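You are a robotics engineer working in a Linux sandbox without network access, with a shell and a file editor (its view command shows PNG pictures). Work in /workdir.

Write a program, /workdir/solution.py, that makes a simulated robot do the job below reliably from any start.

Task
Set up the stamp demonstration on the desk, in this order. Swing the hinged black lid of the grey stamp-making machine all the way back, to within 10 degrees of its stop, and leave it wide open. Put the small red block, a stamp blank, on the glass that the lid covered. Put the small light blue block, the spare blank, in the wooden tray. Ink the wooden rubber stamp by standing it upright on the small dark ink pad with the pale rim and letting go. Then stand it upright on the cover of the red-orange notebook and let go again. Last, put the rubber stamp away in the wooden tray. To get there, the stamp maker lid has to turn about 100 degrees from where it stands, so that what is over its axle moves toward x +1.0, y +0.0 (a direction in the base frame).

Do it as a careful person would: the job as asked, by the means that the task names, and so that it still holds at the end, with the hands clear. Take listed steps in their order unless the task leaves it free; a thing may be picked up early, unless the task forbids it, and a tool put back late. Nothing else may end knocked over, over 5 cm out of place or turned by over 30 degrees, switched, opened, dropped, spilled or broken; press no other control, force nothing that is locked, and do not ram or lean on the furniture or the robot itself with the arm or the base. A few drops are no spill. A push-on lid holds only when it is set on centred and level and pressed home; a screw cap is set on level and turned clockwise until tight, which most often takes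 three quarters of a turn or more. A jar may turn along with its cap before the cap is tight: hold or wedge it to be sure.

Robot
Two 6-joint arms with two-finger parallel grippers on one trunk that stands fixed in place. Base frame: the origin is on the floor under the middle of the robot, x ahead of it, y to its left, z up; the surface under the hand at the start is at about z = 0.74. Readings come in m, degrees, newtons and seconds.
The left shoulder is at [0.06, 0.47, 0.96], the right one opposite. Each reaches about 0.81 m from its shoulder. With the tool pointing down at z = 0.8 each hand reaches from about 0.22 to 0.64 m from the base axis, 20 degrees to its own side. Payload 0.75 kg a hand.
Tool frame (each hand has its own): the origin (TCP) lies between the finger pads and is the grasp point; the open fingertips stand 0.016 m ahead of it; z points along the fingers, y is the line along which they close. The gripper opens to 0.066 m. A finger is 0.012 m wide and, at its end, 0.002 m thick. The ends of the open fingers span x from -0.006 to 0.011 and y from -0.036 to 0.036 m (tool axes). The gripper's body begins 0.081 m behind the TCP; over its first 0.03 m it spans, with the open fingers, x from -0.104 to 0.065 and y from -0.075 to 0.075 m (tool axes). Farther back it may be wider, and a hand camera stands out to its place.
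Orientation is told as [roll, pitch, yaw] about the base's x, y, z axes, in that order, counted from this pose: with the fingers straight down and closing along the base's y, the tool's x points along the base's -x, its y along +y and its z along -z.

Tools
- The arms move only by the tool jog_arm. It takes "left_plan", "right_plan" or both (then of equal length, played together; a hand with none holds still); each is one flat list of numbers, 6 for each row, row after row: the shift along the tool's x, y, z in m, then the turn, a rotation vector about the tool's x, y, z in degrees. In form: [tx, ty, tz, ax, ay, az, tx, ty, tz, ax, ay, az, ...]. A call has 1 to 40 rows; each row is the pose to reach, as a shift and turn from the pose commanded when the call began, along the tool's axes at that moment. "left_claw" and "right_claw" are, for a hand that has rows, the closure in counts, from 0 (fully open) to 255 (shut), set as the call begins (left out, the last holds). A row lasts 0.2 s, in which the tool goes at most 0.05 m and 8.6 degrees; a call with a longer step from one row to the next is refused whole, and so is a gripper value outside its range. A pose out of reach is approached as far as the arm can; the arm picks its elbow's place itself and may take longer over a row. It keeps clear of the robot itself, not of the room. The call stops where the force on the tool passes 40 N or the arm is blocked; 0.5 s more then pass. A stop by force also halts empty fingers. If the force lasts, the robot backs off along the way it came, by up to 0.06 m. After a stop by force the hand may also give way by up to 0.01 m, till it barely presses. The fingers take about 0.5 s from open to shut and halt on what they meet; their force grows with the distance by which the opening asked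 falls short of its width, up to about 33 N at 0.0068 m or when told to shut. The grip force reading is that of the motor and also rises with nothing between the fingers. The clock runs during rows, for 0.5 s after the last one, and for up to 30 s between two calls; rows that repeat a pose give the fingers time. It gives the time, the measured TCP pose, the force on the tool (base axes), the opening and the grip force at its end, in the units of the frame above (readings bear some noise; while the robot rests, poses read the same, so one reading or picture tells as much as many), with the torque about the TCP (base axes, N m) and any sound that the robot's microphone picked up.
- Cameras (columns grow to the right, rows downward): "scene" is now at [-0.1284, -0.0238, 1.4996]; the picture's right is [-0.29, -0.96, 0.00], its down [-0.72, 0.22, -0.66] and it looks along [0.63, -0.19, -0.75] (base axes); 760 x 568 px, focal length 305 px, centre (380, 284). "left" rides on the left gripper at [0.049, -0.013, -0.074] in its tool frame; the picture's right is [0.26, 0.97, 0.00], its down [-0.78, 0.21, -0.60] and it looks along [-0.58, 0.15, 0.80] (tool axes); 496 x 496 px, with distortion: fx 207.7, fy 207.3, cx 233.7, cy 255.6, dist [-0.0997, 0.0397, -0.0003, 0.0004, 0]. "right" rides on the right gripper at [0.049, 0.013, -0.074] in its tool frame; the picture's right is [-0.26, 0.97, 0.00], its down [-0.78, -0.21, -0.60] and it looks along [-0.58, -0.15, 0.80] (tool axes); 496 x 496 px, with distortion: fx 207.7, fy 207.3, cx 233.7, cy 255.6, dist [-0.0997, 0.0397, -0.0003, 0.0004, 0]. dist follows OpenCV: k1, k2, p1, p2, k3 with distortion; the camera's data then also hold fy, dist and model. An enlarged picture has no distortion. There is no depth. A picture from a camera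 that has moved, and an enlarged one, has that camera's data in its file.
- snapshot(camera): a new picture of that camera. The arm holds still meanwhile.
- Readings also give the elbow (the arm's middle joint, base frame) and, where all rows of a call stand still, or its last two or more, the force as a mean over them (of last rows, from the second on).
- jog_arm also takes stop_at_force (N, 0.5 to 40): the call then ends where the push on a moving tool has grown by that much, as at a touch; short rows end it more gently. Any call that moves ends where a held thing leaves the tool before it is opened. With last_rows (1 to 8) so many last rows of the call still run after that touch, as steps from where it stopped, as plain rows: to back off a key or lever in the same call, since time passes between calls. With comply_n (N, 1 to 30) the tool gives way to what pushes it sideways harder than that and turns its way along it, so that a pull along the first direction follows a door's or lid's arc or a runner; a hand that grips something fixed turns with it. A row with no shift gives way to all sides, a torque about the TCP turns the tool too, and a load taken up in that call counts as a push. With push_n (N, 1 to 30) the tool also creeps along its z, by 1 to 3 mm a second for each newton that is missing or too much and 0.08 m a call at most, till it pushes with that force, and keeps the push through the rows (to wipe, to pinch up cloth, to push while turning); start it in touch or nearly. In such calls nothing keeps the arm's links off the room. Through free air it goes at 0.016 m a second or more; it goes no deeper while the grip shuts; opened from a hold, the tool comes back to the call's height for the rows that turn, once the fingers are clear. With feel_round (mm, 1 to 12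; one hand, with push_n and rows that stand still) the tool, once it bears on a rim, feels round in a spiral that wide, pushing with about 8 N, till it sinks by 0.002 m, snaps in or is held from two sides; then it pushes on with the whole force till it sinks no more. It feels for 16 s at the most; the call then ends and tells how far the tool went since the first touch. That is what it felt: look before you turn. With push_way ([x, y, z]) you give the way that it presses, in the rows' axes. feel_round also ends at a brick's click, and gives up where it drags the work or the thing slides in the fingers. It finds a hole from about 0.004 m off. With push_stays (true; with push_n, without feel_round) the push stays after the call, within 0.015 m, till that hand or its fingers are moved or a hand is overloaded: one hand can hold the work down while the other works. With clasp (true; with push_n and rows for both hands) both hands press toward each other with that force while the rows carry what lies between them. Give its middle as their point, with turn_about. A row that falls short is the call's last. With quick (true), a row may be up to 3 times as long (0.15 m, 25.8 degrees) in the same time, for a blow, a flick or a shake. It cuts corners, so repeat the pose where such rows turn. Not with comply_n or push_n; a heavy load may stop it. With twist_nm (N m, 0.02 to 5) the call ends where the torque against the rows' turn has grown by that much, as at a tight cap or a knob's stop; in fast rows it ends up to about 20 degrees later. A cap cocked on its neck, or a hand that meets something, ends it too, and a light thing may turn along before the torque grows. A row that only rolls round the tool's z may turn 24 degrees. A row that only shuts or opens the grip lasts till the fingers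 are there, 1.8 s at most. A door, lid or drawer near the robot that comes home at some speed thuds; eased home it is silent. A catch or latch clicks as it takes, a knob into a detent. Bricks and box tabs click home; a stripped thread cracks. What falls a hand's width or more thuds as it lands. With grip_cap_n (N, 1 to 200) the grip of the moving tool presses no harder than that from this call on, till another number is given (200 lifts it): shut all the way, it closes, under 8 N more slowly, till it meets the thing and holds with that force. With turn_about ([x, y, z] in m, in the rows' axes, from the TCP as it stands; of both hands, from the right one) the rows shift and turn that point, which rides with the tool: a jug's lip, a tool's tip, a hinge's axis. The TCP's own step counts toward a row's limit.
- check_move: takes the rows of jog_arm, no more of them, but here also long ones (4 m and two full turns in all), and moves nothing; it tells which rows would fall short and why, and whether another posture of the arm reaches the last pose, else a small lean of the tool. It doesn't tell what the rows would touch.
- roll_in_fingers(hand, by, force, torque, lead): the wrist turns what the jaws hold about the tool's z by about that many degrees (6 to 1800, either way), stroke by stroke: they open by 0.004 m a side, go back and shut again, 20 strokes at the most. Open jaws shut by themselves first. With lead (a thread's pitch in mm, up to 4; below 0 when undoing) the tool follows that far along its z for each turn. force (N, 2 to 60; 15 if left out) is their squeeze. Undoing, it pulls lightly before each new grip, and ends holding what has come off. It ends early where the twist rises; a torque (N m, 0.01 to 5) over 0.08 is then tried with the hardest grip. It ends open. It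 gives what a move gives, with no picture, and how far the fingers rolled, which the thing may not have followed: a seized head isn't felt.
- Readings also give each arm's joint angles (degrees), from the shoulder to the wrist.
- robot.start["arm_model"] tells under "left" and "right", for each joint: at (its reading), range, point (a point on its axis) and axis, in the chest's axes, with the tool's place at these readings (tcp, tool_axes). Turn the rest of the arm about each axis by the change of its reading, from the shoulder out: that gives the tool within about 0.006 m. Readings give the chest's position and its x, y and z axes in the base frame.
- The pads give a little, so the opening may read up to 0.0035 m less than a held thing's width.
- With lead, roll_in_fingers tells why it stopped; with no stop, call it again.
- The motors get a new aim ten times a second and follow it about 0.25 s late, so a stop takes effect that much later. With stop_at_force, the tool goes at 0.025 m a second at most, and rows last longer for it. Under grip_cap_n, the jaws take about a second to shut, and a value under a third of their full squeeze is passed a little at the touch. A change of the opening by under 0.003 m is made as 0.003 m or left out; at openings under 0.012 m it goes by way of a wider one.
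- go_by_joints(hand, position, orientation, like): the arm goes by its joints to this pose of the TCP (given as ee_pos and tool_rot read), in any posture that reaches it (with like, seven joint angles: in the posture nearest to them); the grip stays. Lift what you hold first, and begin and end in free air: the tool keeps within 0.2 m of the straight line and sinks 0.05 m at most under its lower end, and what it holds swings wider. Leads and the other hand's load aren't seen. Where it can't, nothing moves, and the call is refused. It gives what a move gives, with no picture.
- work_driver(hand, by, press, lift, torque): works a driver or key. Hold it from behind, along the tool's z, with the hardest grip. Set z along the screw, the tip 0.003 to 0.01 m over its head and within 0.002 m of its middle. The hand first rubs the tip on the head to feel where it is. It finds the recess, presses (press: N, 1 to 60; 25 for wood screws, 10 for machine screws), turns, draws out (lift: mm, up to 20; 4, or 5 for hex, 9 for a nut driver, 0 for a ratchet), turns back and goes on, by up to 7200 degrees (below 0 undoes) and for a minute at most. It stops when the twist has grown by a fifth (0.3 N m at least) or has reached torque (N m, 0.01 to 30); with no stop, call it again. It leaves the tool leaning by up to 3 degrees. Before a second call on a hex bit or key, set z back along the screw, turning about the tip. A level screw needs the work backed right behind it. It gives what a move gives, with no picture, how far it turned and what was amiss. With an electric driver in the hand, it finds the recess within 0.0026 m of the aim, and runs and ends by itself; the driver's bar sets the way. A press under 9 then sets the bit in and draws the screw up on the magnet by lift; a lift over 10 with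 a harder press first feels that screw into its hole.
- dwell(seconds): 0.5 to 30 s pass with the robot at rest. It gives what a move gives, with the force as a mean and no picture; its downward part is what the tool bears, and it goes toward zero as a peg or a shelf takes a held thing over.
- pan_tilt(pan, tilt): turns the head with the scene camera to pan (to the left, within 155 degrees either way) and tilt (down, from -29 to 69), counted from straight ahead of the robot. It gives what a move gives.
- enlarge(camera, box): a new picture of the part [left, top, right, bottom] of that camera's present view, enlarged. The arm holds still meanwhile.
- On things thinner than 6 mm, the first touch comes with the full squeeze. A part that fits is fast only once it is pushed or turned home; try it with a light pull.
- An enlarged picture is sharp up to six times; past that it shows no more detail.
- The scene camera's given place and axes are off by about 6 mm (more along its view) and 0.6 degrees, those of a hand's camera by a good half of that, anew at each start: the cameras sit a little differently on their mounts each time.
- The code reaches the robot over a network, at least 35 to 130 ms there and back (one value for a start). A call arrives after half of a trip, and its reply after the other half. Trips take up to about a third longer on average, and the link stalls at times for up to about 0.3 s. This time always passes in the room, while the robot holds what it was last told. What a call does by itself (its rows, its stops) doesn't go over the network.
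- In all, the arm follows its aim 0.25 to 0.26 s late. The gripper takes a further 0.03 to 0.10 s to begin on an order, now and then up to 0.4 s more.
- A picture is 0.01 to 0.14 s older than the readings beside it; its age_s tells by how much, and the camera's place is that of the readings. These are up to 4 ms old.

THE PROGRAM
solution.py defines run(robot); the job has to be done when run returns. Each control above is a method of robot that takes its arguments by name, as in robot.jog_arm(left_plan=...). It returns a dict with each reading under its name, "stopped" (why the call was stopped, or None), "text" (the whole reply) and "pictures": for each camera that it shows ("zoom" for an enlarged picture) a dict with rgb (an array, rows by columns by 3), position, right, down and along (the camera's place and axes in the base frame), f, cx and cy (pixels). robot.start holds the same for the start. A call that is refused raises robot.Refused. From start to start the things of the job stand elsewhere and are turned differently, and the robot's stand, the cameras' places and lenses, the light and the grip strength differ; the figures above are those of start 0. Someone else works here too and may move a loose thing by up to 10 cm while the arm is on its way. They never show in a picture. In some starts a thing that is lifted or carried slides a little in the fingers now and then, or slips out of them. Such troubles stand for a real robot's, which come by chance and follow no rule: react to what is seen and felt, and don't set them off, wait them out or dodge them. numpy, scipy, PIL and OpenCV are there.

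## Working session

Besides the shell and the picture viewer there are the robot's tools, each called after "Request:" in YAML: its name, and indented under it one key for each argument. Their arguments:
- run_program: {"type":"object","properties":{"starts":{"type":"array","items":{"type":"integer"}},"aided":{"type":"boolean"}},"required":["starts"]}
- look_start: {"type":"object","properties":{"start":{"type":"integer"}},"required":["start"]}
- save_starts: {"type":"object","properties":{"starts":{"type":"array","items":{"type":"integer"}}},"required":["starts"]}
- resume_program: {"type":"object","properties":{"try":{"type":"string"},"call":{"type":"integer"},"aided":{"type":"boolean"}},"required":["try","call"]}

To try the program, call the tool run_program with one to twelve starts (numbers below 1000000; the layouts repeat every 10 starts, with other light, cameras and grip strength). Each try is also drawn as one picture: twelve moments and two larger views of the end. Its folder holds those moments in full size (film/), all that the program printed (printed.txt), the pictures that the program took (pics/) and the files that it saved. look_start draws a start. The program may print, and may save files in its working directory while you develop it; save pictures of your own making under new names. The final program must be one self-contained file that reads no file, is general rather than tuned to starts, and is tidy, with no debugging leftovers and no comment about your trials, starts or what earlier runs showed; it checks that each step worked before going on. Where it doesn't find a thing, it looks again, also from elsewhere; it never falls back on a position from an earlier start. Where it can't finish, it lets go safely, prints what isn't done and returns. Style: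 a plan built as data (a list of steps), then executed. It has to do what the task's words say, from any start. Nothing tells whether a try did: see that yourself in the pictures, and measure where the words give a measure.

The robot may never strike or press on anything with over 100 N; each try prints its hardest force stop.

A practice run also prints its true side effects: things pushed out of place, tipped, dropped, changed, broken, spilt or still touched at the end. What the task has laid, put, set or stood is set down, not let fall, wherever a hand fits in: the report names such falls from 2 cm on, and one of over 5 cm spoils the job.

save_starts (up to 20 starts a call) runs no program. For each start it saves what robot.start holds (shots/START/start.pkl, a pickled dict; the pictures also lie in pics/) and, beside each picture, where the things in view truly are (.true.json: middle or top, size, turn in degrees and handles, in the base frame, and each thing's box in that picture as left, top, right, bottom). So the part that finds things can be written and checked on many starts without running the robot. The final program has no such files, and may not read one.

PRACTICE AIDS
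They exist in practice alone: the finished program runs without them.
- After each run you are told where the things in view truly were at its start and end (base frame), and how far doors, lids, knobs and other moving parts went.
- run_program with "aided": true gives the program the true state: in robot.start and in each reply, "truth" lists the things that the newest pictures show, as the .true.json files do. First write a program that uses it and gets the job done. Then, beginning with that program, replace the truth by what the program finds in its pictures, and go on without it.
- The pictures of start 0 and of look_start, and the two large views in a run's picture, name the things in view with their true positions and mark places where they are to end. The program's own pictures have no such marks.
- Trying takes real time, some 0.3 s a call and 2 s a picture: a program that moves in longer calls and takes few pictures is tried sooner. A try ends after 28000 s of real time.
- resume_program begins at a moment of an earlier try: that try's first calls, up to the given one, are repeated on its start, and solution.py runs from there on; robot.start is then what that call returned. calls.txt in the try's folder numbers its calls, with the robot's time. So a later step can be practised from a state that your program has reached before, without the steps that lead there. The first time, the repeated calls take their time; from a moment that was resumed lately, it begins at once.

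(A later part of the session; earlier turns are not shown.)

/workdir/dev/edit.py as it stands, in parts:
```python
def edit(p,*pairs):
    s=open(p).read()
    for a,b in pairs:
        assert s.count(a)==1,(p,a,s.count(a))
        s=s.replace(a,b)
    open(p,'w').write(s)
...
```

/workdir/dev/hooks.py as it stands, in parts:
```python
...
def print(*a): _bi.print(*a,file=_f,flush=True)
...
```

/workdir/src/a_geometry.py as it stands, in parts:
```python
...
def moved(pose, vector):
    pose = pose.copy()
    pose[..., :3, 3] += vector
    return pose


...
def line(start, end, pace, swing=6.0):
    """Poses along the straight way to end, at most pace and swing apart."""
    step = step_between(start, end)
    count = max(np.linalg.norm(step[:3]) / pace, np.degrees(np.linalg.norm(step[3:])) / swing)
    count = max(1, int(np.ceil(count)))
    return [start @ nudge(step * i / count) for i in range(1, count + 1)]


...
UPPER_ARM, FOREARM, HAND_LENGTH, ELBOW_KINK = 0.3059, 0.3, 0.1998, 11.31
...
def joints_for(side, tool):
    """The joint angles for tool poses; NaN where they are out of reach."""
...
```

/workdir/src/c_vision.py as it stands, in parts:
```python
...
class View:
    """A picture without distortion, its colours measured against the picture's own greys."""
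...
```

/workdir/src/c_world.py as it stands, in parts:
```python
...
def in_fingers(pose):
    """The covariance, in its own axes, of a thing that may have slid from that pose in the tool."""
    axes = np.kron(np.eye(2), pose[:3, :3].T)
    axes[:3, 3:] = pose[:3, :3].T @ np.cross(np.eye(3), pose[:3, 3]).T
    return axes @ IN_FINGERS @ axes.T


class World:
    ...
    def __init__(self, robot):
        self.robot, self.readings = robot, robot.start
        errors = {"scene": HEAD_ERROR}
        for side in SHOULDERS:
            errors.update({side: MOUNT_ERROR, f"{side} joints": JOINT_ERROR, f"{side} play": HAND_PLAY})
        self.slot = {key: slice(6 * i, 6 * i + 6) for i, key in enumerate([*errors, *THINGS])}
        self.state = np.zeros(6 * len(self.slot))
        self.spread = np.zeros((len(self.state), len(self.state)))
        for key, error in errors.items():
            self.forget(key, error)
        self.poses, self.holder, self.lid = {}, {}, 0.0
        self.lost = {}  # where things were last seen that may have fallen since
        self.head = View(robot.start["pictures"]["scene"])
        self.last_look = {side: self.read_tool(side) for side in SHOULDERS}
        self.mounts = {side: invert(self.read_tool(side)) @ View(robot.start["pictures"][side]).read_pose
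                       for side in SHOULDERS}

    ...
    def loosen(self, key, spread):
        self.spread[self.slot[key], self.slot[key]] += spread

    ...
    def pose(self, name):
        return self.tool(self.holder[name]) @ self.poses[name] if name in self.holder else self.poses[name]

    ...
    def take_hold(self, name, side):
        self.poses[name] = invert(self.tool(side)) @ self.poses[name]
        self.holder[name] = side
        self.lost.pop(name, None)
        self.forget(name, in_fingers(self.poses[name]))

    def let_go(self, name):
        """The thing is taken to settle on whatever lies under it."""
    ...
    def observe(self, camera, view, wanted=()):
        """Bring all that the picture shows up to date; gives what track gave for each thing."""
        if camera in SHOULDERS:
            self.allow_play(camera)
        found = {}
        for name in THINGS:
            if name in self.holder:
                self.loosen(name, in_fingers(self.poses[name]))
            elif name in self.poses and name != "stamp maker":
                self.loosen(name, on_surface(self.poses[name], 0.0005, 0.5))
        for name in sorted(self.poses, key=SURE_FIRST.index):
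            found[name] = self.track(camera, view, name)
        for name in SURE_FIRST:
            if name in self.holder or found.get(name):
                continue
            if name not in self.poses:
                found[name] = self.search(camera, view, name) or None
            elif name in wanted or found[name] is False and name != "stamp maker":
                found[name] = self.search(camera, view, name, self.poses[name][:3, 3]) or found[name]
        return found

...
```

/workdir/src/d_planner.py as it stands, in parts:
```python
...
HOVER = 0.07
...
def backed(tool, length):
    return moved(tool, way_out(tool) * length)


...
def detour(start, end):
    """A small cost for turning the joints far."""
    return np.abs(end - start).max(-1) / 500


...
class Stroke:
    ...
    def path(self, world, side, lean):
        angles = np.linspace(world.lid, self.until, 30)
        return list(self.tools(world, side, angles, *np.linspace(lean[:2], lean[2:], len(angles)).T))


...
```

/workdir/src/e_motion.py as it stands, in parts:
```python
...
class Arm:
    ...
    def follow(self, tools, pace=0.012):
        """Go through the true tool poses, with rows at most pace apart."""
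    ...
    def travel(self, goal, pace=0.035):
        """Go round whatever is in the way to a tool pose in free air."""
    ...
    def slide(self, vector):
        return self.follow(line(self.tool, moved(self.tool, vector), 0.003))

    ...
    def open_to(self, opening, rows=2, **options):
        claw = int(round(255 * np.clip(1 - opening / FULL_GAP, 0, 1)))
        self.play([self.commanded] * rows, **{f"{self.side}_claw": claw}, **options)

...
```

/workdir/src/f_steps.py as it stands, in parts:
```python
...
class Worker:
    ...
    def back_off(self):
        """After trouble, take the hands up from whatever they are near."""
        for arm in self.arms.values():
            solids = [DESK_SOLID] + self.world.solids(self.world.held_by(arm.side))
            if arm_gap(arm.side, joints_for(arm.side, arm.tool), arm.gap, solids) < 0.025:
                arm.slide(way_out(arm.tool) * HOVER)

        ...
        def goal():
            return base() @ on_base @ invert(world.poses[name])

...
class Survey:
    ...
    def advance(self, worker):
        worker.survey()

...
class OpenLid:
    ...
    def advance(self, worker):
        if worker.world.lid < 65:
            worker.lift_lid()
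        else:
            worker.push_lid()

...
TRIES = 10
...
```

```bash
cd /workdir && cat src/d_planner.py src/e_motion.py
```

```text
# ----------------------------------------------------------------------------- planning

HOVER = 0.07
GRIP_OPENINGS = (0.066, 0.054)


def spheres(pose, balls):
    centres = carry(pose, balls[:, :3])
    return centres, np.broadcast_to(balls[:, 3], centres.shape[:-1])


def least_gap(solids, centres, radii):
    return np.min([(solid.gap_to(centres) - radii).min(-1) for solid in solids], axis=0)


def arm_gap(side, joints, opening, solids, sag=0.0):
    """How far forearm, hand and fingers stay from the solids, for each posture."""
    elbow, tool = links(side, joints)
    hand = spheres(moved(tool, -sag * UP), np.vstack([finger_balls(opening), HAND_BALLS]))
    return np.minimum(least_gap(solids, *hand), least_gap(solids, *spheres(elbow, FOREARM_BALLS)))


def tightness(gap, least, ample):
    """The cost of a gap: 0 from ample on, infinite below least."""
    return np.where(gap < least, np.inf, 3 * np.clip((ample - gap) / (ample - least), 0, None) ** 2)


def way_out(tool):
    """The direction in which the hand comes to a thing on the desk and leaves it."""
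    return unit(UP - 0.5 * tool[..., :3, 2])


def backed(tool, length):
    return moved(tool, way_out(tool) * length)


def visit_cost(side, tools, opening, solids, floors):
    """The cost of coming down to each tool pose: strain on the arm and nearness to things."""
    stages = np.stack([backed(tools, back) for back in (0, HOVER / 3, HOVER)])
    joints = joints_for(side, stages)
    cost = strain(joints).max(0)
    free = np.isfinite(cost)
    if free.any():
        around = arm_gap(side, joints[:, free], opening, solids).min(0)
        below = arm_gap(side, joints[0, free], opening, floors)
        cost[free] += tightness(around, 0.003, 0.022) + tightness(below, 0.002, 0.008)
    return cost


@dataclass
class Grip:
    """A way to take a thing: the hand, its pose in the thing's frame, and its opening."""
    side: str
    grasp: np.ndarray
    opening: float
    cost: float
    joints: np.ndarray


def detour(start, end):
    """A small cost for turning the joints far."""
    return np.abs(end - start).max(-1) / 500


def grips_for(world, name, side, pose):
    """The ways in which a hand can take the thing at that pose, the best first."""
    grasps, costs = map(np.array, zip(*THINGS[name].grasps(pose)))
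    solids, floors = world.obstacles(name, pose)
    tools = pose @ grasps
    joints = joints_for(side, tools)
    costs = costs + np.nan_to_num(detour(joints_for(side, world.tool(side)), joints))
    options = np.array([costs + visit_cost(side, tools, opening, solids, floors) + 0.8 * rank
                        for rank, opening in enumerate(GRIP_OPENINGS)])
    best, opening = options.min(0), options.argmin(0)
    return [Grip(side, grasps[i], GRIP_OPENINGS[opening[i]], best[i], joints[i])
            for i in np.argsort(best) if np.isfinite(best[i])]


def best_landing(world, name, grips, spots):
    """(cost, grip, spot) of the cheapest way to set the thing on one of the (pose, cost) spots."""
    best = (np.inf, None, None)
    if not grips or not spots:
        return best
    side = grips[0].side
    poses, spot_costs = map(np.array, zip(*spots))
    tools = poses[None] @ np.array([grip.grasp for grip in grips])[:, None]
    joints = joints_for(side, tools)
    base = np.array([grip.cost + np.nan_to_num(detour(grip.joints, own)) for grip, own in zip(grips, joints)])
    base = base + spot_costs
    bound = (base + strain(joints)).ravel()
    solids, floors = world.obstacles(name, poses[0])
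    for batch in np.array_split(np.argsort(bound), len(bound) // 400 + 1):
        if bound[batch[0]] >= best[0]:
            break
        g, s = np.unravel_index(batch, base.shape)
        cost = base[g, s] + visit_cost(side, tools[g, s], THINGS[name].release, solids, floors)
        i = cost.argmin()
        if cost[i] < best[0]:
            best = (cost[i], grips[g[i]], poses[s[i]])
    return best


def route(side, start, goal, opening, solids, load=None):
    """Postures from start to goal that pass over the solids, no higher than they need to."""
    def raised(joints, lift, draw):
        return np.clip(joints + [0, -lift - draw / 2, draw, 0, lift - draw / 2, 0],
                       np.minimum(JOINT_LOW + 3, joints), np.maximum(JOINT_HIGH - 3, joints))

    def gaps(joints):
        gap = arm_gap(side, joints, opening, solids, sag=0.012)
        if load is not None:
            tool = moved(links(side, joints)[1], -0.012 * UP)
            gap = np.minimum(gap, least_gap(solids, *spheres(tool, load)))
        return gap

    vias = [(0, 0), (5, 0), (11, 0), (18, 0), (28, 0), (40, 0), (6, 25), (16, 25), (28, 25)]
    ends = links(side, np.array([start, goal]))[1][:, None, :3, 3]
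    end_gaps = gaps(np.array([start, goal]))[:, None] - 0.003
    best_cost, best = np.inf, None
    for first, second in itertools.product(vias, repeat=2):
        knots = np.array([start, raised(start, *first), raised(goal, *second), goal])
        legs = np.abs(np.diff(knots, axis=0)).max(1)
        length = np.linalg.norm(np.diff(knots, axis=0)[:, :3], axis=1).sum() / 40
        if length >= best_cost:
            continue
        path = np.vstack([np.linspace(a, b, int(leg / 2.5) + 2)[1:]
                          for a, b, leg in zip(knots, knots[1:], legs)])
        from_ends = np.linalg.norm(links(side, path)[1][:, :3, 3] - ends, axis=-1)
        tight = tightness(gaps(path), np.minimum(0.008, (end_gaps + 0.3 * from_ends).min(0)), 0.03)
        cost = length + 4 * tight.mean() + tight.max()
        if cost < best_cost:
            best_cost, best = cost, path
    if best is None:
        raise Trouble(f"no clear way for the {side} arm")
    return best


@dataclass
class Site:
    """A level rectangle on a support, with the offsets from its middle at which a thing may go."""
    label: str
    support: str
    top: np.ndarray
    half: np.ndarray
    offsets: list
    ample: float

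    def frame(self, world):
        return world.pose(self.support) @ self.top

    def margin(self, name, pose):
        """How far a thing stays inside the rectangle; its pose is in the rectangle's frame."""
        return (self.half - np.abs(THINGS[name].corners(pose)[:, :2])).min()

    def spots(self, world, name):
        """(pose, cost) for standing the thing here; the middle is liked best."""
        spots, stance = [], world.stance(name)
        for (x, y), angle in itertools.product(self.offsets, range(0, 360, 10)):
            pose = shift(x, y) @ turn("z", angle) @ stance
            cost = tightness(self.margin(name, pose), 0.005, self.ample) + np.hypot(x, y) / 0.1
            if np.isfinite(cost):
                spots.append((self.frame(world) @ pose, float(cost)))
        return spaced(world, name, spots, 0.008, 0.03, beside=self.support)

    def bears(self, world, name):
        """Whether the thing stands here as it should."""
        pose = invert(self.frame(world)) @ world.pose(name)
        foot = pose @ invert(world.stance(name))
        return self.margin(name, pose) > -0.003 and abs(foot[2, 3]) < 0.005 and foot[2, 2] > 0.98


def spaced(world, name, spots, least, ample, beside=None):
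    """The spots, priced by their nearness to other things."""
    solids = [ROBOT_BOARD] + world.solids(name, beside)
    gaps = least_gap(solids, *spheres(np.array([pose for pose, _ in spots]), THINGS[name].balls))
    return [(pose, cost + extra) for (pose, cost), extra in zip(spots, tightness(gaps, least, ample))
            if np.isfinite(extra)]


def stretch(side, pose):
    """A rough cost for how far an arm has to reach for a thing at that pose."""
    far = np.linalg.norm(SHOULDERS[side][:2, 3] - pose[:2, 3])
    return (max(far - 0.52, 0) / 0.07) ** 2


def nearer_hand(pose):
    return "left" if pose[1, 3] > 0 else "right"


def relay_spots(world, name, side):
    """Free spots on the desk from which the given hand can take the thing over."""
    places = [shift(x, y, DESK) for x in np.arange(0.26, 0.43, 0.025) for y in np.arange(-0.3, 0.301, 0.025)]
    stance = world.stance(name)
    spots = [(place @ turn("z", angle) @ stance, stretch(side, place) + (max(0.29 - place[0, 3], 0) / 0.04) ** 2)
             for place in places if stretch(side, place) < 6 and stretch(OTHER[side], place) < 12
             for angle in range(0, 360, 30)]
    return spaced(world, name, spots, 0.015, 0.05)


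@dataclass
class Stroke:
    """A way to swing the lid: the tool follows a point of it, from that far behind, up to an angle."""
    point: np.ndarray
    behind: float
    until: float
    opening: float
    hover: float

    def tools(self, world, side, angles, pitch, swing):
        """Tool poses on the point; the fingers are one above the other."""
        roll = -90 if side == "right" else 90
        tools = world.pose("stamp maker") @ turn("y", 90 + pitch) @ turn("z", roll) @ turn("y", -swing)
        tools[:, :3, 3] = (world.lid_pose(angles) @ self.point)[:, :3, 3]
        return tools @ shift(z=-self.behind)

    def plan(self, world):
        """The hand that does it best, and its lean: pitch and swing at the start and at the end."""
        angles = np.linspace(world.lid, self.until, 9)
        solids = [DESK_SOLID, ROBOT_BOARD] + world.solids("lid")
        walls = [[wall.at(world.lid_pose(angle)) for wall in LID_SOLIDS[1:]] for angle in angles[[0, -1]]]
        best = (np.inf, None, None)
        for side, *lean in itertools.product(SHOULDERS, *[range(-16, 33, 8), (0, 10, 20)] * 2):
            tools = self.tools(world, side, angles, *np.linspace(lean[:2], lean[2:], len(angles)).T)
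            joints = joints_for(side, np.vstack([tools[:1] @ shift(z=-self.hover), tools]))
            cost = strain(joints).max() + np.sum((np.subtract(lean, (20, 5, 20, 10)) / 35) ** 2)
            if cost < best[0]:
                cost += tightness(arm_gap(side, joints, self.opening, solids).min(), 0.003, 0.022)
                for wall, posture in zip(walls, (joints[:2], joints[-1:])):
                    cost += tightness(arm_gap(side, posture, 0.6 * self.opening, wall).min(), -0.004, 0.012)
                best = min(best, (cost, side, lean), key=lambda option: option[0])
        if best[1] is None:
            raise Trouble("no arm reaches the lid")
        return best[1:]

    def path(self, world, side, lean):
        angles = np.linspace(world.lid, self.until, 30)
        return list(self.tools(world, side, angles, *np.linspace(lean[:2], lean[2:], len(angles)).T))


LIFT_BY_BAR = Stroke(LID_BAR, behind=0.003, until=86, opening=0.034, hover=0.05)
PUSH_HOME = Stroke(LID_INSIDE, behind=0.016, until=LID_STOP + 1, opening=0.0, hover=0.1)


# ----------------------------------------------------------------------------- moving

# When a joint turns back, its aim has to cross this band before friction lets it follow.
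FRICTION_BAND = np.array([0.3, 1.8, 0.5, 0.3, 0.45, 0.5])


class Arm:
    """One arm.  It takes true tool poses and leads the joints' aims by what they lag."""

    def __init__(self, robot, world, side):
        self.robot, self.world, self.side = robot, world, side
        self.commanded = world.read_tool(side)
        self.heading = np.zeros(6)

    @property
    def tool(self):
        return self.world.tool(self.side)

    @property
    def gap(self):
        return self.world.readings[f"{self.side}_finger_gap"]

    def play(self, rows, **options):
        """Command these poses, a row each; False if the arm was stopped."""
        for first in range(0, len(rows), 40):
            part = rows[first:first + 40]
            steps = np.array([step_between(self.commanded, pose) for pose in part])
            plan = np.c_[steps[:, :3], np.degrees(steps[:, 3:])].ravel().tolist()
            reply = self.robot.jog_arm(**{f"{self.side}_plan": plan}, **options)
            self.world.readings, self.commanded = reply, part[-1]
            self.trace(reply, part)  # DEV
            if reply["stopped"]:
                self.commanded, self.heading = self.world.read_tool(self.side), np.zeros(6)
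            held = self.world.held_by(self.side)
            if held and self.gap < 0.008:
                self.world.lose(held)
                raise Trouble(f"the {held} slipped out of the fingers")
            if reply["stopped"]:
                return False
        return True

    def aims(self, path):
        """The poses to command so that the joints go along a path of readings."""
        now, aim = joints_for(self.side, np.array([self.world.read_tool(self.side), self.commanded]))
        bias, aims = aim - now - self.heading * FRICTION_BAND / 2, []
        for step, joints in zip(np.diff(np.vstack([now, path]), axis=0), path):
            self.heading = np.clip(self.heading + step / 0.2, -1, 1)
            bias = bias * np.exp(-np.abs(step).max() / 40)
            aims.append(joints + bias + self.heading * FRICTION_BAND / 2)
        aims = np.array(aims)
        aims[:, 2] = np.maximum(aims[:, 2], ELBOW_KINK + 3)
        return list(links(self.side, aims)[1])

    def follow(self, tools, pace=0.012):
        """Go through the true tool poses, with rows at most pace apart."""
        rows, last = [], self.commanded
        aims = self.aims(self.world.read_joints_for(self.side, np.array(tools)))
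        for aim, beyond in zip(aims, aims[1:] + [None]):
            if beyond is None or len(line(last, beyond, pace)) > 1:
                rows += line(last, aim, pace)
                last = aim
        return self.play(rows + [last])

    def travel(self, goal, pace=0.035):
        """Go round whatever is in the way to a tool pose in free air."""
        held = self.world.held_by(self.side)
        load = None
        if held:
            balls = THINGS[held].balls
            load = np.c_[carry(self.world.poses[held], balls[:, :3]), balls[:, 3]]
        solids = [DESK_SOLID, ROBOT_BOARD] + self.world.solids(held)
        start, end = joints_for(self.side, np.array([self.tool, goal]))
        if np.isnan(end).any():
            raise Trouble(f"out of the {self.side} arm's reach")
        path = route(self.side, start, end, self.gap, solids, load)
        if not self.follow(links(self.side, path)[1], pace):
            raise Trouble(f"the {self.side} arm was stopped on its way")

    def reach(self, goal, tries=1):
        """Go straight to a near tool pose, and again for what the soft joints leave."""
        for _ in range(1 + tries):
            if distance(self.tool, goal) > 0.0025 and not self.follow(line(self.tool, goal, 0.003)):
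                return False
        return distance(self.tool, goal) < 0.012

    def slide(self, vector):
        return self.follow(line(self.tool, moved(self.tool, vector), 0.003))

    def touch_down(self, level):
        """Lower the hand, to about that level, until what it holds stands and stops it."""
        for _ in range(6):
            before = self.tool[2, 3]
            self.slide(-0.004 * UP)
            after = self.tool[2, 3]
            print("      down", round((before - after) * 1000, 1), "left", round((after - level) * 1000, 1))  # DEV
            if before - after < 0.0016 and after < level + 0.005:
                return

    def open_to(self, opening, rows=2, **options):
        claw = int(round(255 * np.clip(1 - opening / FULL_GAP, 0, 1)))
        self.play([self.commanded] * rows, **{f"{self.side}_claw": claw}, **options)

    def park(self):
        """Wait high up and to the side, out of the other arm's way and the head's view."""
        rest = moved(SHOULDERS[self.side], (0.26, 0, 0.14)) @ POINTING_DOWN
        if distance(self.tool, rest) > 0.1:
            self.travel(rest)
```

```bash
cd /workdir && cat src/f_steps.py; cat dev/build.sh dev/hooks.py dev/edit.py
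```

```text
# ----------------------------------------------------------------------------- working

DESK_PARTS = [(0.5, -0.27, 0.76), (0.48, 0.06, 0.76), (0.33, -0.18, 0.76), (0.33, 0.1, 0.76)]
DESK_CORNERS = [(x, y, 0.76) for x in (0.33, 0.63) for y in (-0.36, -0.05, 0.26)]
# (hand, x, y, z, pitch, spin) from which a hand's camera overlooks a part of the desk
LOOKOUTS = [("left", 0.36, 0.1, 0.96, 0, 0), ("right", 0.33, -0.1, 0.96, 0, -30),
            ("right", 0.44, -0.33, 0.97, 0, 0), ("right", 0.27, -0.27, 0.95, 0, -25),
            ("right", 0.62, -0.38, 0.95, 25, 0), ("left", 0.52, 0.2, 0.96, 20, 0),
            ("left", 0.25, 0.2, 0.95, 0, 35), ("left", 0.25, 0.06, 0.95, 0, 45),
            ("right", 0.25, -0.08, 0.95, 0, -45)]


def lookout_pose(side, x, y, z, pitch, spin):
    heading = np.degrees(np.arctan2(y - SHOULDERS[side][1, 3], x - SHOULDERS[side][0, 3]))
    return shift(x, y, z) @ turn("z", heading + spin) @ turn("y", -pitch) @ POINTING_DOWN


class Worker:
    """The robot's skills: finding, picking up and setting down things, and opening the lid."""

    def __init__(self, robot):
        self.world, self.refused = World(robot), robot.Refused
        self.arms = {side: Arm(robot, self.world, side) for side in SHOULDERS}

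    def use(self, side):
        self.arms[OTHER[side]].park()
        return self.arms[side]

    def park(self):
        for arm in self.arms.values():
            arm.park()

    def back_off(self):
        """After trouble, take the hands up from whatever they are near."""
        for arm in self.arms.values():
            solids = [DESK_SOLID] + self.world.solids(self.world.held_by(arm.side))
            if arm_gap(arm.side, joints_for(arm.side, arm.tool), arm.gap, solids) < 0.025:
                arm.slide(way_out(arm.tool) * HOVER)

    # finding

    def look_from(self, lookout, *wanted):
        arm = self.use(lookout[0])
        arm.travel(lookout_pose(*lookout))
        return self.world.look(arm.side, *wanted)

    def survey(self):
        """Find the things, and look at them with each hand, which calibrates its arm."""
        self.park()
        for part in DESK_PARTS:
            self.world.glance(part)
        self.find("stamp maker")
        for lookout in LOOKOUTS[:3]:
            self.look_from(lookout)
        for name in THINGS:
            if name not in self.world.poses:
                self.find(name)

    def searches(self, name):
        """Look for a thing from one place after the other; yields what each look found."""
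        world = self.world
        place = world.pose(name)[:3, 3] if name in world.poses else world.lost.get(name)
        if place is not None:
            yield world.glance(place, name)
            self.park()
            yield world.glance(place, name)
            for lookout in sorted(LOOKOUTS, key=lambda row: np.linalg.norm(row[1:4] - place))[:2]:
                yield self.look_from(lookout, name)
            if name in world.poses and name != "stamp maker":
                world.lose(name)
        self.park()
        for corner in DESK_CORNERS:
            yield world.glance(corner, name)
        for lookout in LOOKOUTS:
            yield self.look_from(lookout, name)

    def find(self, name):
        if not any(found.get(name) for found in self.searches(name)):
            raise Trouble(f"the {name} is not to be seen")

    def sees(self, arm, *names):
        """For each thing, whether the hand's camera or else the head's shows it; None if neither can tell."""
        world = self.world
        by_hand, by_head = world.look(arm.side, *names), {}
        if not all(by_hand[name] for name in names):
            by_head = world.glance(world.pose(names[0])[:3, 3], *names)
        return [max(by_hand[name], by_head.get(name), key=[None, False, True].index) for name in names]

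    # the lid

    def approach_lid(self, stroke):
        """Bring a hand to the start of the stroke; gives its arm and the poses of the stroke."""
        side, lean = stroke.plan(self.world)
        print("   stroke", side, lean)  # DEV
        arm = self.use(side)
        arm.open_to(stroke.opening)
        arm.travel(stroke.path(self.world, side, lean)[0] @ shift(z=-stroke.hover))
        for back in (0.025, 0):
            self.world.look(side)
            path = stroke.path(self.world, side, lean)
            if not arm.reach(path[0] @ shift(z=-back)):
                arm.slide(-stroke.hover * arm.tool[:3, 2])
                raise Trouble("the hand met something on its way to the lid")
        return arm, path

    def lift_lid(self):
        arm, path = self.approach_lid(LIFT_BY_BAR)
        arm.open_to(0, grip_cap_n=15)
        if 0.004 < arm.gap < 0.016 and arm.follow(path):
            self.world.lid = LIFT_BY_BAR.until
        arm.open_to(0.022, grip_cap_n=200)
        arm.slide(-0.08 * arm.tool[:3, 2])
        arm.park()

    def push_lid(self):
        arm, path = self.approach_lid(PUSH_HOME)
        arm.follow(path, pace=0.005)
        self.world.lid = LID_STOP
        arm.slide(-0.12 * arm.tool[:3, 2])
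        arm.park()

    # carrying

    def pick(self, name, grip):
        world, arm, layout = self.world, self.use(grip.side), self.world.layout()
        arm.open_to(grip.opening)
        arm.travel(backed(world.pose(name) @ grip.grasp, HOVER))
        for height in (0.045, 0.022, 0, 0):
            if not self.sees(arm, name)[0]:
                raise Trouble(f"the {name} is no longer where it was")
            world.confirm(layout)
            if not arm.reach(backed(world.pose(name) @ grip.grasp, height), tries=0):
                raise Trouble(f"the hand met something on its way to the {name}")
        arm.open_to(0)
        if abs(arm.gap - THINGS[name].width) > 0.007:
            arm.open_to(grip.opening)
            raise Trouble(f"the fingers did not get a good hold of the {name}")
        world.take_hold(name, arm.side)
        world.look(arm.side, name)  # DEV
        arm.slide(way_out(arm.tool) * 0.04)
        self.sees(arm, name)

    def hold(self, name):
        """The grip in which the thing is held now."""
        side = self.world.holder[name]
        return Grip(side, invert(self.world.poses[name]), 0, 0, joints_for(side, self.world.tool(side)))

    def place(self, name, spot, *support):
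        """Stand the held thing on a spot, which lies on the support or else on the desk."""
        world, arm, layout = self.world, self.arms[self.world.holder[name]], self.world.layout()

        def base():
            return world.pose(*support) if support else np.eye(4)

        def goal():
            return base() @ on_base @ invert(world.poses[name])

        on_base = invert(base()) @ spot
        planned = goal()
        arm.travel(backed(planned, 0.05), 0.025)
        for height in (0.032, 0.016, 0.004):
            if False in self.sees(arm, name, *support)[1:]:
                raise Trouble(f"the {support[0]} is no longer where it was")
            world.confirm(layout)
            if has_moved(planned, goal()):
                raise Trouble(f"the {name} has slid in the fingers")
            arm.reach(moved(goal(), height * UP), tries=0)
        arm.touch_down(goal()[2, 3])
        self.sees(arm, name)
        if has_moved(goal(), arm.tool) or arm.tool[2, 3] - goal()[2, 3] > 0.007:
            raise Trouble(f"the {name} has not come down on its place")
        world.let_go(name)
        arm.open_to(THINGS[name].release, rows=4)
        arm.slide(way_out(arm.tool) * (HOVER + 0.01))
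        if not self.sees(arm, name)[0]:
            self.find(name)


# ----------------------------------------------------------------------------- the steps

class Survey:
    title = "find the things"
    lasting = False

    def advance(self, worker):
        worker.survey()

    def is_done(self, worker):
        return len(worker.world.poses) == len(THINGS)


class OpenLid:
    title = "swing the stamp maker's lid all the way back"
    lasting = True

    def advance(self, worker):
        if worker.world.lid < 65:
            worker.lift_lid()
        else:
            worker.push_lid()

    def is_done(self, worker):
        return worker.world.measure_lid() >= LID_STOP - 5


@dataclass
class Put:
    """Stand a thing on a site.  Where no one arm reaches both, it changes hands by way of the desk."""
    name: str
    site: Site
    lasting: bool = True
    next_site: Site = None
    bearable: float = 4.5

    @property
    def title(self):
        return f"put the {self.name} {self.site.label}"

    def spots(self, world):
        spots = self.site.spots(world, self.name)
        if self.next_site and self.next_site.support in world.poses:
            side = nearer_hand(self.next_site.frame(world))
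            costs = np.array([stretch(side, pose) for pose, _ in spots])
            spots = [(pose, cost + extra) for (pose, cost), extra in zip(spots, costs - costs.min())]
        return spots

    def way(self, world, grips):
        """The next move's grip and spot, and the support unless it is the desk; takes each hand's grips."""
        spots = self.spots(world)
        direct = min((best_landing(world, self.name, own[:150], spots) for own in grips), key=lambda way: way[0])
        taker = nearer_hand(self.site.frame(world))
        relay = (np.inf,)
        if direct[0] > self.bearable:
            givers = [own for own in grips if own and own[0].side != taker] or grips
            relay = best_landing(world, self.name, givers[0][:100], relay_spots(world, self.name, taker))
        print("   way", self.name, "direct", direct[0], direct[1] and direct[1].side, "relay", relay[0], [own[0].cost if own else None for own in grips])  # DEV
        if np.isinf(min(direct[0], relay[0])):
            raise Trouble(f"no arm can take the {self.name} there")
        if direct[0] <= relay[0] + self.bearable:
            return direct[1], direct[2], self.site.support
        return relay[1], relay[2]

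    def advance(self, worker):
        world = worker.world
        worker.find(self.site.support)
        if self.name not in world.holder:
            worker.find(self.name)
            grips = [grips_for(world, self.name, side, world.pose(self.name)) for side in SHOULDERS]
            worker.pick(self.name, self.way(world, grips)[0])
        worker.place(self.name, *self.way(world, [[worker.hold(self.name)]])[1:])

    def is_done(self, worker):
        world, names = worker.world, {self.name, self.site.support}
        if names <= set(world.layout()):
            world.glance(world.pose(self.name)[:3, 3], *names)
            return self.site.bears(world, self.name)
        return False


class ClearHands:
    title = "empty the hands and take them away"
    lasting = False

    def advance(self, worker):
        world = worker.world
        for name, side in list(world.holder.items()):
            _, _, spot = best_landing(world, name, [worker.hold(name)], relay_spots(world, name, side))
            if spot is None:
                raise Trouble(f"no room on the desk for the {name}")
            worker.place(name, spot)
        worker.park()

    def is_done(self, worker):
        return not worker.world.holder


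ON_GLASS = Site("on the glass", "stamp maker", GLASS, GLASS_HALF, [(0, 0)], 0.018)
ON_PAD = Site("on the ink pad", "ink pad", shift(z=PAD_TOP), PAD, [(0, 0)], 0.0105)
ON_COVER = Site("on the notebook", "notebook", shift(z=COVER_TOP), COVER,
                list(itertools.product((-0.012, 0, 0.012), (-0.036, -0.018, 0, 0.018, 0.036))), 0.014)
IN_TRAY = Site("in the tray", "tray", shift(z=TRAY_FLOOR), TRAY_INSIDE,
               [(x, 0) for x in np.arange(-0.05, 0.051, 0.01)], 0.018)
IN_TRAY_END = Site("in the tray", "tray", shift(z=TRAY_FLOOR), TRAY_INSIDE,
                   [(x, 0) for x in (-0.05, -0.04, 0.04, 0.05)], 0.018)

PLAN = [
    Survey(),
    OpenLid(),
    Put("red blank", ON_GLASS),
    Put("blue blank", IN_TRAY_END),
    Put("rubber stamp", ON_PAD, lasting=False),
    Put("rubber stamp", ON_COVER, lasting=False, next_site=IN_TRAY, bearable=9),
    Put("rubber stamp", IN_TRAY, bearable=9),
]
TRIES = 10


def carry_out(step, worker, check_first=False):
    """Work on a step until it is seen to be done; False if that does not come about."""
    for attempt in range(TRIES):
        try:
            if attempt or not check_first:
                worker.back_off()
                step.advance(worker)
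            if step.is_done(worker):
                print("done:", step.title)  # DEV
                return True
        except (Trouble, worker.refused) as trouble:
            print(f"{step.title}: {trouble}")
    return False


def run(robot):
    worker = Worker(robot)
    undone = list(itertools.dropwhile(lambda step: carry_out(step, worker), PLAN))
    if not undone:
        carry_out(ClearHands(), worker)
        undone = [step for step in PLAN if step.lasting and not carry_out(step, worker, check_first=True)]
    if not carry_out(ClearHands(), worker):
        undone.append(ClearHands())
    for step in undone:
        print("not done:", step.title)
#!/bin/bash
cd /workdir
F="src/a_geometry.py src/b_things.py src/c_vision.py src/c_world.py src/d_planner.py src/e_motion.py src/f_steps.py"
if [ "$1" = final ]; then cat $F | grep -v '# DEV$' > solution.py; else cat $F dev/hooks.py > solution.py; fi
python3 -m py_compile solution.py && rm -rf __pycache__ && wc -l solution.py

# ---- DEV hooks: logging only
import pickle as _pk, time as _time, builtins as _bi, os as _os, traceback as _tb, copy as _copy
_f=open('log.txt','w')
def print(*a): _bi.print(*a,file=_f,flush=True)
np.set_printoptions(linewidth=220,suppress=True)
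_N={'finished work tray':'tray','rubber stamp':'rubber stamp','ink pad':'ink pad','pocket notebook':'notebook'}
_D=dict(pic=None,truth=None,n=0,lid=None,moves=[],notes=[],log=[])
class _Spy:
    def __init__(s,r): s._r=r; s.start=r.start; s.Refused=r.Refused
    def __getattr__(s,k):
        f=getattr(s._r,k)
        def g(**kw):
            r=f(**kw)
            if r.get('pictures'): _D['pic']=list(r['pictures'].values())[0]; _D['truth']=r.get('truth')
            for t in r.get('truth') or []:
                if t['name']=='stamp maker lid': _D['lid']=t['now']
            for kk,v in r.items():
                if ('sound' in kk or 'hear' in kk) and v: print('      SOUND',kk,v)
            return r
        return g
def _note(self,camera,view,name,expected,fit): _D['notes'].append((name,expected,fit,self.screen(camera,view,name.split(' (')[0])))
World.note=_note
World.truth_lid=lambda s:_D['lid']
_obs=World.observe
def _observe(self,camera,view,wanted=()):
    _D['notes']=[]; t0=_time.time(); pic=_D['pic']; n=_D['n']; _D['n']+=1
    before={k:_copy.deepcopy(v) for k,v in self.__dict__.items() if k not in('robot','head','readings')}
    before['readings']={k:v for k,v in self.readings.items() if k not in('pictures','text','truth')}
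    found=_obs(self,camera,view,wanted)
    ok,jpg=cv2.imencode('.png',pic['rgb'])
    _D['log'].append(dict(cam=camera,wanted=wanted,pic={**pic,'rgb':jpg},before=before,truth=_D['truth']))
    print(f"  [{n}] {camera} {wanted} {_time.time()-t0:.1f}s",' '.join(f"{k[:4]}{'*' if '(s' in k else '~' if '(' in k else ''}:"+('-' if x is None else f'{x.support:.2f}/{x.share:.1f}/{x.surprise:.0f}'+(f'/c{x.clearness:.2f}' if 'ink' in k else '')) for k,e,x,_ in _D['notes']))
    out=[]
    for name in self.poses:
        if not (found.get(name) or name in wanted or name in self.holder): continue
        P=self.pose(name); h={'rubber stamp':0.037,'red blank':0.019,'blue blank':0.019}.get(name,0); c=(P@shift(z=h))[:3,3]
        ts=[t for t in _D['truth'] or [] if _N.get(t['name'])==name or ('blank' in name and 'blank' in t['name'])]
        if ts:
            t=min(ts,key=lambda t:np.linalg.norm(t['centre']-c)); e=(c-t['centre'])*1000
            if not h: e[2]=(P[2,3]-t['foot_top_z'][0])*1000
            y=(np.degrees(np.arctan2(P[1,0],P[0,0]))-t['yaw']+90)%180-90
            if name in wanted or name in self.holder or np.linalg.norm(e)>5: out.append(f"{name}: true {t['centre']} yaw {t['yaw']} tilt {t['tilt']} foot {t['foot_top_z'][0]} err {np.round(e,1)} {y:.0f} tilt~{np.degrees(np.arccos(np.clip(P[2,2],-1,1))):.0f}")
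    for o in out: print('        ',o)
    if 'dist' in pic:
        u=_copy.copy(view); u.centre=u.centre-25; u.valid=np.ones(pic['rgb'].shape[:2],'f4'); im=np.clip(u.straighten(pic['rgb'].astype('f4'),pic),0,255).astype('u1')
    else: im=pic['rgb'].copy()
    for name,exp,fit,screen in _D['notes']:
        if exp is None: continue
        st=fit.step if fit else np.zeros(6); o=Outline.of(view,exp,self.patches(name.split(' (')[0]),screen,st)
        col=(255,255,0) if not fit else (0,255,0) if fit.support>0.55 and fit.surprise<30 else (255,0,255)
        if len(o.points):
            for q in view.pixels(carry(exp@nudge(st),o.points)): cv2.circle(im,(int(q[0]+.5),int(q[1]+.5)),1,col,-1)
    cv2.putText(im,f"{n} {camera} {' '.join(wanted)}",(5,im.shape[0]-10),0,0.6,(255,255,0),2)
    _D['log'][-1]['overlay']=cv2.imencode('.jpg',im,[cv2.IMWRITE_JPEG_QUALITY,88])[1]
    return found
World.observe=_observe
_lg=World.let_go
def _let_go(self,name):
    P=self.pose(name); _lg(self,name); lv=self.level_under(name,P[:3,3])
    ts=[t for t in _D['truth'] or [] if _N.get(t['name'])==name or ('blank' in name and 'blank' in t['name'])]
    if ts:
        t=min(ts,key=lambda t:np.linalg.norm(t['centre']-P[:3,3]))
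        print(f"RELEASE {name[:6]} h{(t['foot_top_z'][0]-lv)*1000:.0f}/{(P[2,3]-lv)*1000:.0f} t{t['tilt']}")
World.let_go=_let_go
def _trace(self,reply,rows):
    rd=self.world.read_tool(self.side); miss=step_between(rows[-1],rd)
    _D['moves'].append(dict(side=self.side,rows=joints_for(self.side,np.array(rows)),q=joints_for(self.side,rd),stopped=reply['stopped'],held=self.world.held_by(self.side),t=reply['time']))
    print(f"      {self.side[0]} t={reply['time']} n={len(rows)} p={np.round(self.tool[:3,3],3)} lag={np.round(rows[-1][:3,:3]@miss[:3]*1000,1)} {np.degrees(np.linalg.norm(miss[3:])):.1f} gap={self.gap} q={np.round(joints_for(self.side,self.tool))}",reply['stopped'] or '')
Arm.trace=_trace
_run=run
def run(robot):
    t0=_time.time()
    try: _run(_Spy(robot))
    except Exception: print(_tb.format_exc()); _bi.print(_tb.format_exc()[-600:])
    finally:
        _pk.dump(dict(log=_D['log'],moves=_D['moves']),open('log.pkl','wb'))
        _f.close()
        _bi.print('looks',_D['n'],'real %.0fs'%(_time.time()-t0)); _bi.print(' '.join(l.strip()[8:] for l in open('log.txt') if l.startswith('RELEASE'))); _bi.print(''.join(l[:130] for l in open('log.txt') if l[0] not in ' lR' and not l.startswith('done'))[-700:])
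def edit(p,*pairs):
    s=open(p).read()
    for a,b in pairs:
        assert s.count(a)==1,(p,a,s.count(a))
        s=s.replace(a,b)
    open(p,'w').write(s)
def between(p,a,b,new):
    s=open(p).read(); i=s.index(a); j=s.index(b,i) if b else len(s)
    open(p,'w').write(s[:i]+new+s[j:])
```

```bash
cd /workdir && ls runs | tail -20; grep -n -v '^        ' runs/010_start116/log.txt | cut -c1-200 | tail -45
```

```text
003_start0
003_start10
004_start0
005_start0
005_start9
006_start0
006_start1
007_start1
007_start2
007_start3
009_start103
009_start104
009_start105
009_start106
010_start107
010_start108
010_start109
010_start111
010_start112
010_start116
103:      r t=108.9 n=9 p=[ 0.57  -0.126  0.897] lag=[-0.7 -0.1 -0.2] 0.4 gap=0.0329 q=[  38.   49.   46.  -12.   71. -141.] 
104:  [22] right ('red blank', 'stamp maker') 0.1s tray:0.71/0.3/0 stam:0.93/0.6/2 red :0.99/0.6/3 ink :0.50/0.3/0/c0.26
106:      r t=110.3 n=3 p=[ 0.581 -0.126  0.89 ] lag=[-1.4  1.3 -0.1] 0.1 gap=0.0329 q=[  36.   56.   33.   -9.   79. -143.] 
107:  [23] right ('red blank', 'stamp maker') 0.1s stam:0.93/0.5/1 red :0.97/0.6/0 ink :0.50/0.3/0/c0.26
109:      r t=111.4 n=2 p=[ 0.582 -0.127  0.87 ] lag=[ -1.9  -2.4 -23.5] 2.4 gap=0.0329 q=[  36.   56.   37.   -9.   75. -142.] 
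110:  [24] right ('red blank', 'stamp maker') 0.1s stam:0.92/0.5/1 red :0.96/0.6/0 ink :-
112:      r t=112.6 n=2 p=[ 0.58  -0.123  0.866] lag=[ -2.4  -1.1 -21.9] 2.4 gap=0.0329 q=[  37.   56.   38.  -10.   74. -142.] 
113:      r t=113.5 n=2 p=[ 0.58  -0.123  0.864] lag=[ -1.7  -1.  -15.1] 1.7 gap=0.0329 q=[  37.   56.   39.  -10.   73. -142.] 
114:      down 1.9 left 3.1
115:      r t=114.5 n=2 p=[ 0.58  -0.122  0.86 ] lag=[-1.3 -0.2 -9.4] 0.9 gap=0.0329 q=[  37.   56.   40.  -10.   72. -142.] 
116:      down 3.9 left -0.8
117:      r t=115.5 n=2 p=[ 0.581 -0.122  0.859] lag=[ 0.3  0.3 -0.2] 0.1 gap=0.0329 q=[  37.   56.   40.  -11.   71. -141.] 
118:      down 1.4 left -2.2
119:  [25] right ('red blank',) 0.1s stam:0.92/0.4/1 red :0.98/0.6/0
121:RELEASE red bl h0/-1 t2
122:      r t=117.7 n=4 p=[ 0.581 -0.122  0.859] lag=[ 0.2  0.5 -0.7] 0.2 gap=0.0518 q=[  37.   56.   40.  -10.   71. -142.] 
123:      r t=120.0 n=9 p=[ 0.573 -0.122  0.932] lag=[ 0.7 -0.1 -3.8] 0.2 gap=0.0518 q=[  37.   54.   30.  -10.   84. -144.] 
124:  [26] right ('red blank',) 0.1s tray:1.00/0.4/0 stam:0.94/0.7/1 red :0.98/1.0/3 ink :0.39/0.5/0/c0.29
126:  [27] scene ('stamp maker', 'red blank') 0.1s tray:0.95/0.2/1 stam:0.91/1.0/1 red :0.96/0.8/1 rubb:0.99/0.8/0 ink :0.39/0.3/0/c0.29
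128:done: put the red blank on the glass
129:put the blue blank in the tray: out of the right arm's reach
130:put the blue blank in the tray: out of the right arm's reach
131:put the blue blank in the tray: out of the right arm's reach
132:put the blue blank in the tray: out of the right arm's reach
133:put the blue blank in the tray: out of the right arm's reach
134:put the blue blank in the tray: out of the right arm's reach
135:put the blue blank in the tray: out of the right arm's reach
136:put the blue blank in the tray: out of the right arm's reach
137:put the blue blank in the tray: out of the right arm's reach
138:put the blue blank in the tray: out of the right arm's reach
139:empty the hands and take them away: out of the right arm's reach
140:empty the hands and take them away: out of the right arm's reach
141:empty the hands and take them away: out of the right arm's reach
142:empty the hands and take them away: out of the right arm's reach
143:empty the hands and take them away: out of the right arm's reach
144:empty the hands and take them away: out of the right arm's reach
145:empty the hands and take them away: out of the right arm's reach
146:empty the hands and take them away: out of the right arm's reach
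147:empty the hands and take them away: out of the right arm's reach
148:empty the hands and take them away: out of the right arm's reach
149:not done: put the blue blank in the tray
150:not done: put the rubber stamp on the ink pad
151:not done: put the rubber stamp on the notebook
152:not done: put the rubber stamp in the tray
153:not done: empty the hands and take them away
```

```bash
cd /workdir && grep -h -A0 'down ' runs/010_start*/log.txt runs/009_start*/log.txt | awk '{printf "%s/%s ", $2,$4} END{print ""}' | fold -w 200; cat dev/harness.py dev/show.py; ls runs/010_start116
```

```text
1.0/9.3 / 5.4/3.9 / 3.7/0.2 / 1.2/-1.1 / 1.8/1.7 / 0.6/1.0 / 4.5/-0.9 / 0.2/-1.1 / 2.6/3.7 / 0.3/3.4 / 2.7/1.2 / 0.5/0.7 / 2.7/0.2 / 0.5/-0.3 / 4.0/1.6 / 2.2/-0.6 / 0.9/-1.5 / 2.6/0.5 / 0.0/0.4 / 3.6/
0.7 / -0.0/0.7 / 3.2/1.3 / 0.2/1.0 / 0.8/3.4 / 1.6/0.3 / 3.9/-0.9 / 0.9/-1.8 / 1.9/2.1 / 1.0/1.1 / 4.0/0.1 / 0.5/-0.4 / 0.3/4.9 / 4.1/1.5 / 0.5/1.0 / 0.1/4.8 / 0.6/0.1 / 4.7/0.3 / 0.8/-0.5 / 3.5/1.4 /
 0.3/1.2 / 3.2/-0.7 / 0.9/-1.6 / 4.0/2.4 / 0.4/2.0 / -0.1/0.8 / 1.9/1.8 / 0.5/1.2 / 3.9/-0.2 / 0.0/-0.3 / 1.7/2.4 / 1.0/1.4 / 3.2/0.9 / 0.5/0.4 / 0.2/3.9 / 1.5/2.9 / 2.2/0.1 / 0.5/-0.4 / 1.9/3.1 / 3.9
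/-0.8 / 1.4/-2.2 / 5.0/-0.7 / 0.0/-0.7 / 3.8/1.1 / 3.5/-2.4 / 0.3/-2.7 / 2.9/3.0 / 0.5/2.5 / 1.9/1.6 / 0.2/1.4 / 0.7/2.5 / -0.4/2.0 / 4.6/4.8 / 3.4/1.4 / 2.5/-1.1 / 1.0/-2.1 / 4.3/-0.0 / 0.6/-0.6 / 2.
6/2.2 / 3.5/-1.3 / 0.3/-1.6 / 0.4/4.4 / 0.0/4.1 / 2.9/2.5 / 1.0/1.4 / 1.6/-2.5 / 1.1/1.1 / 0.6/0.9 / 0.1/4.2 / 3.6/1.6 / 0.2/1.4 / 1.9/2.5 / 0.0/2.5 / 1.8/1.7 / 1.8/-0.1 / 0.4/-0.5 / 2.6/0.1 / 0.1/-0.
0 / 3.7/0.2 / 0.3/-0.1 / 2.7/0.5 / 0.4/0.1 / 0.8/2.0 / 1.5/0.1 / 3.6/1.5 / 3.4/-1.9 / 0.6/-2.5 
import pickle, json, sys, time, copy; sys.path.insert(0,'/workdir/dev')
exec(''.join(l for f in ('a_geometry.py','b_things.py','c_vision.py','c_world.py','d_planner.py','e_motion.py','f_steps.py') for l in open('/workdir/src/'+f) if 'self.note(' in l or not l.rstrip().endswith('# DEV')))
np.set_printoptions(linewidth=220,suppress=True)
NOTES=[]
World.note=lambda s,c,v,n,e,f:NOTES.append((n,e,f))
N={'finished work tray':'tray','rubber stamp':'rubber stamp','ink pad':'ink pad','pocket notebook':'notebook'}
def looks(run): return pickle.load(open(f'/workdir/runs/{run}/log.pkl','rb'))['log']
_blank=None
def restore(l):
    global _blank
    if _blank is None: _blank=World(type('R',(),{'start':pickle.load(open('/workdir/shots/0/start.pkl','rb'))}))
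    w=copy.copy(_blank); w.__dict__={k:(v if k in('robot','head') else copy.deepcopy(v)) for k,v in _blank.__dict__.items()}
    w.__dict__.update(copy.deepcopy(l['before']))
    pic={**l['pic'],'rgb':cv2.imdecode(l['pic']['rgb'],1)}
    return w,View(pic),pic
def true_of(l,name):
    return [t for t in l['truth'] or [] if N.get(t['name'])==name or ('blank' in name and 'blank' in t['name'])]
import sys,glob; sys.path.insert(0,'/workdir/dev')
from sheet import *
ims=[]
for a in sys.argv[2:]:
    run,idx=a.split(':'); L=pickle.load(open(f'/workdir/runs/{run}/log.pkl','rb'))['log']
    for i in idx.split(','):
        for k in (range(int(i.split('-')[0]),int(i.split('-')[1])+1) if '-' in i else [int(i)]):
            if k<len(L): ims.append(cv2.imdecode(L[k]['overlay'],1))
c=int(sys.argv[1]); sheet(ims,'/workdir/tmp/a.png',c,min(546,1500//c))
calls.txt
film
film.png
log.pkl
log.txt
pics
printed.txt
solution.py
```

```bash
cd /workdir && cat > tmp/e1.py <<'EOF'
import sys; sys.path.insert(0,'/workdir/dev')
from edit import *
edit('src/e_motion.py',
('''    def slide(self, vector):
        return self.follow(line(self.tool, moved(self.tool, vector), 0.003))
''','''    def slide(self, vector):
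        """Go straight by that much, or as far as the arm reaches."""
        tools = np.array(line(self.tool, moved(self.tool, vector), 0.003))
        within = np.logical_and.accumulate(joints_for(self.side, tools)[:, 2] > ELBOW_KINK + 7)
        if within.any():
            self.follow(tools[within])
'''),
('''        for _ in range(6):
            before = self.tool[2, 3]
''','''        stalls = 0
        for _ in range(7):
            before = self.tool[2, 3]
'''),
('''            if before - after < 0.0016 and after < level + 0.005:
                return
''','''            stalls = stalls + 1 if before - after < 0.0016 else 0
            if stalls == 3 or stalls and after < level + 0.002 * stalls:
                return
'''))
edit('src/d_planner.py',
('''def grips_for(world, name, side, pose):
''','''def failed_before(world, tools):
    """A cost for tool poses much like those at which something has gone wrong."""
    cost = np.zeros(tools.shape[:-2])
    for tool in world.failures:
        apart = np.linalg.norm(tools[..., :3, 3] - tool[:3, 3], axis=-1) / 0.03
        turned = np.linalg.norm(tools[..., :3, :3] - tool[:3, :3], axis=(-1, -2)) / 0.4
        cost += np.exp(-apart**2 - turned**2)
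    return cost


def grips_for(world, name, side, pose):
'''),
('''    costs = costs + np.nan_to_num(detour(joints_for(side, world.tool(side)), joints))
''','''    costs += np.nan_to_num(detour(joints_for(side, world.tool(side)), joints)) + failed_before(world, tools)
'''),
('''    base = base + spot_costs
''','''    base += spot_costs + failed_before(world, tools)
'''))
edit('src/c_world.py',
('''        self.head = View(''','''        self.failures = []  # tool poses at which picking up or setting down went wrong
        self.head = View('''),
('''                self.loosen(name, in_fingers(self.poses[name]))
            elif''','''                self.loosen(name, 0.1 * in_fingers(self.poses[name]))
            elif'''))
edit('src/f_steps.py',
('''        arm.open_to(grip.opening)
        arm.travel(backed(world.pose(name) @ grip.grasp, HOVER))
''','''        world.failures.append(world.pose(name) @ grip.grasp)
        arm.open_to(grip.opening)
        arm.travel(backed(world.pose(name) @ grip.grasp, HOVER))
'''),
('''        world.take_hold(name, arm.side)
''','''        world.failures.pop()
        world.take_hold(name, arm.side)
'''),
('''        planned = goal()
''','''        planned = goal()
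        world.failures.append(planned)
'''),
('''        world.let_go(name)
''','''        world.failures.pop()
        world.let_go(name)
'''),
('''    for attempt in range(TRIES):
        try:
            if attempt or not check_first:
                worker.back_off()
                step.advance(worker)
''','''    troubled = False
    for attempt in range(TRIES):
        try:
            if troubled:
                troubled = False
                worker.back_off()
            if attempt or not check_first:
                step.advance(worker)
'''),
('''            print(f"{step.title}: {trouble}")
''','''            print(f"{step.title}: {trouble}")
            troubled = True
'''))
EOF
python3 tmp/e1.py && dev/build.sh && cat dev/fake.py | head -60
```

```text
1832 solution.py
import pickle, json, sys, time; sys.path.insert(0,'/workdir/dev')
exec(''.join(open('/workdir/src/'+f).read() for f in ('a_geometry.py','b_things.py','c_vision.py','c_world.py','d_planner.py','e_motion.py','f_steps.py')).replace('print("   way"','(lambda *a:0)(0'))
def truths(s):
    T=json.load(open(f'/workdir/shots/{s%10}/pics/000_scene.true.json'))['things']; out={}
    N={'finished work tray':'tray','rubber stamp':'rubber stamp','ink pad':'ink pad','pocket notebook':'notebook'}
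    for t in T:
        n=N.get(t['name'])
        if 'blank' in t['name']: n='blue blank' if 'red blank' in out else 'red blank'
        if t['name']=='stamp maker lid': out['stamp maker']=shift(t['pivot'][0]-0.093,t['pivot'][1],DESK)
        if n: out[n]=shift(*t['centre'][:2],DESK)@turn('z',t['yaw'])
    return out
if __name__=='__main__':
 for s in map(int,sys.argv[1:]):
  st=pickle.load(open(f'/workdir/shots/{s}/start.pkl','rb'))
  w=World(type('R',(),{'start':st})); w.poses=truths(s); print('==',s,{k[:4]:np.round(v[:2,3],2).tolist() for k,v in w.poses.items()})
  if len(w.poses)<7: print('missing'); continue
  for k,l in ((LIFT_BY_BAR,0),(PUSH_HOME,70),(PUSH_HOME,85)):
    t0=time.time(); w.lid=l; side,lean=k.plan(w); T=np.array(k.path(w,side,lean)); print('  lid',side,lean,np.round(joints_for(side,T[[0,-1]])).tolist(),'%.1fs'%(time.time()-t0))
  w.lid=100
  for step in PLAN[2:]:
    name=step.name
    for hop in range(3):
        t0=time.time()
        grips=[grips_for(w,name,s,w.pose(name)) for s in SHOULDERS]
        try: grip,spot,*sup=step.way(w,grips)
        except Trouble as e: print('  TROUBLE',e); break
        T=w.pose(name)@grip.grasp; T2=spot@grip.grasp
        c=best_landing(w,name,[grip],[(spot,0)])[0]
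        print('  ',name[:6],grip.side,sup or 'RELAY','grip',round(grip.cost,1),'land',round(c-grip.cost,1),grip.opening,'tilt',round(np.degrees(np.arccos(-T[2,2]))),'lean',round(np.degrees(np.arcsin(T[2,1]))),np.round(spot[:2,3],2),'%.1fs'%(time.time()-t0))
        w.poses[name]=spot
        if sup: break
```

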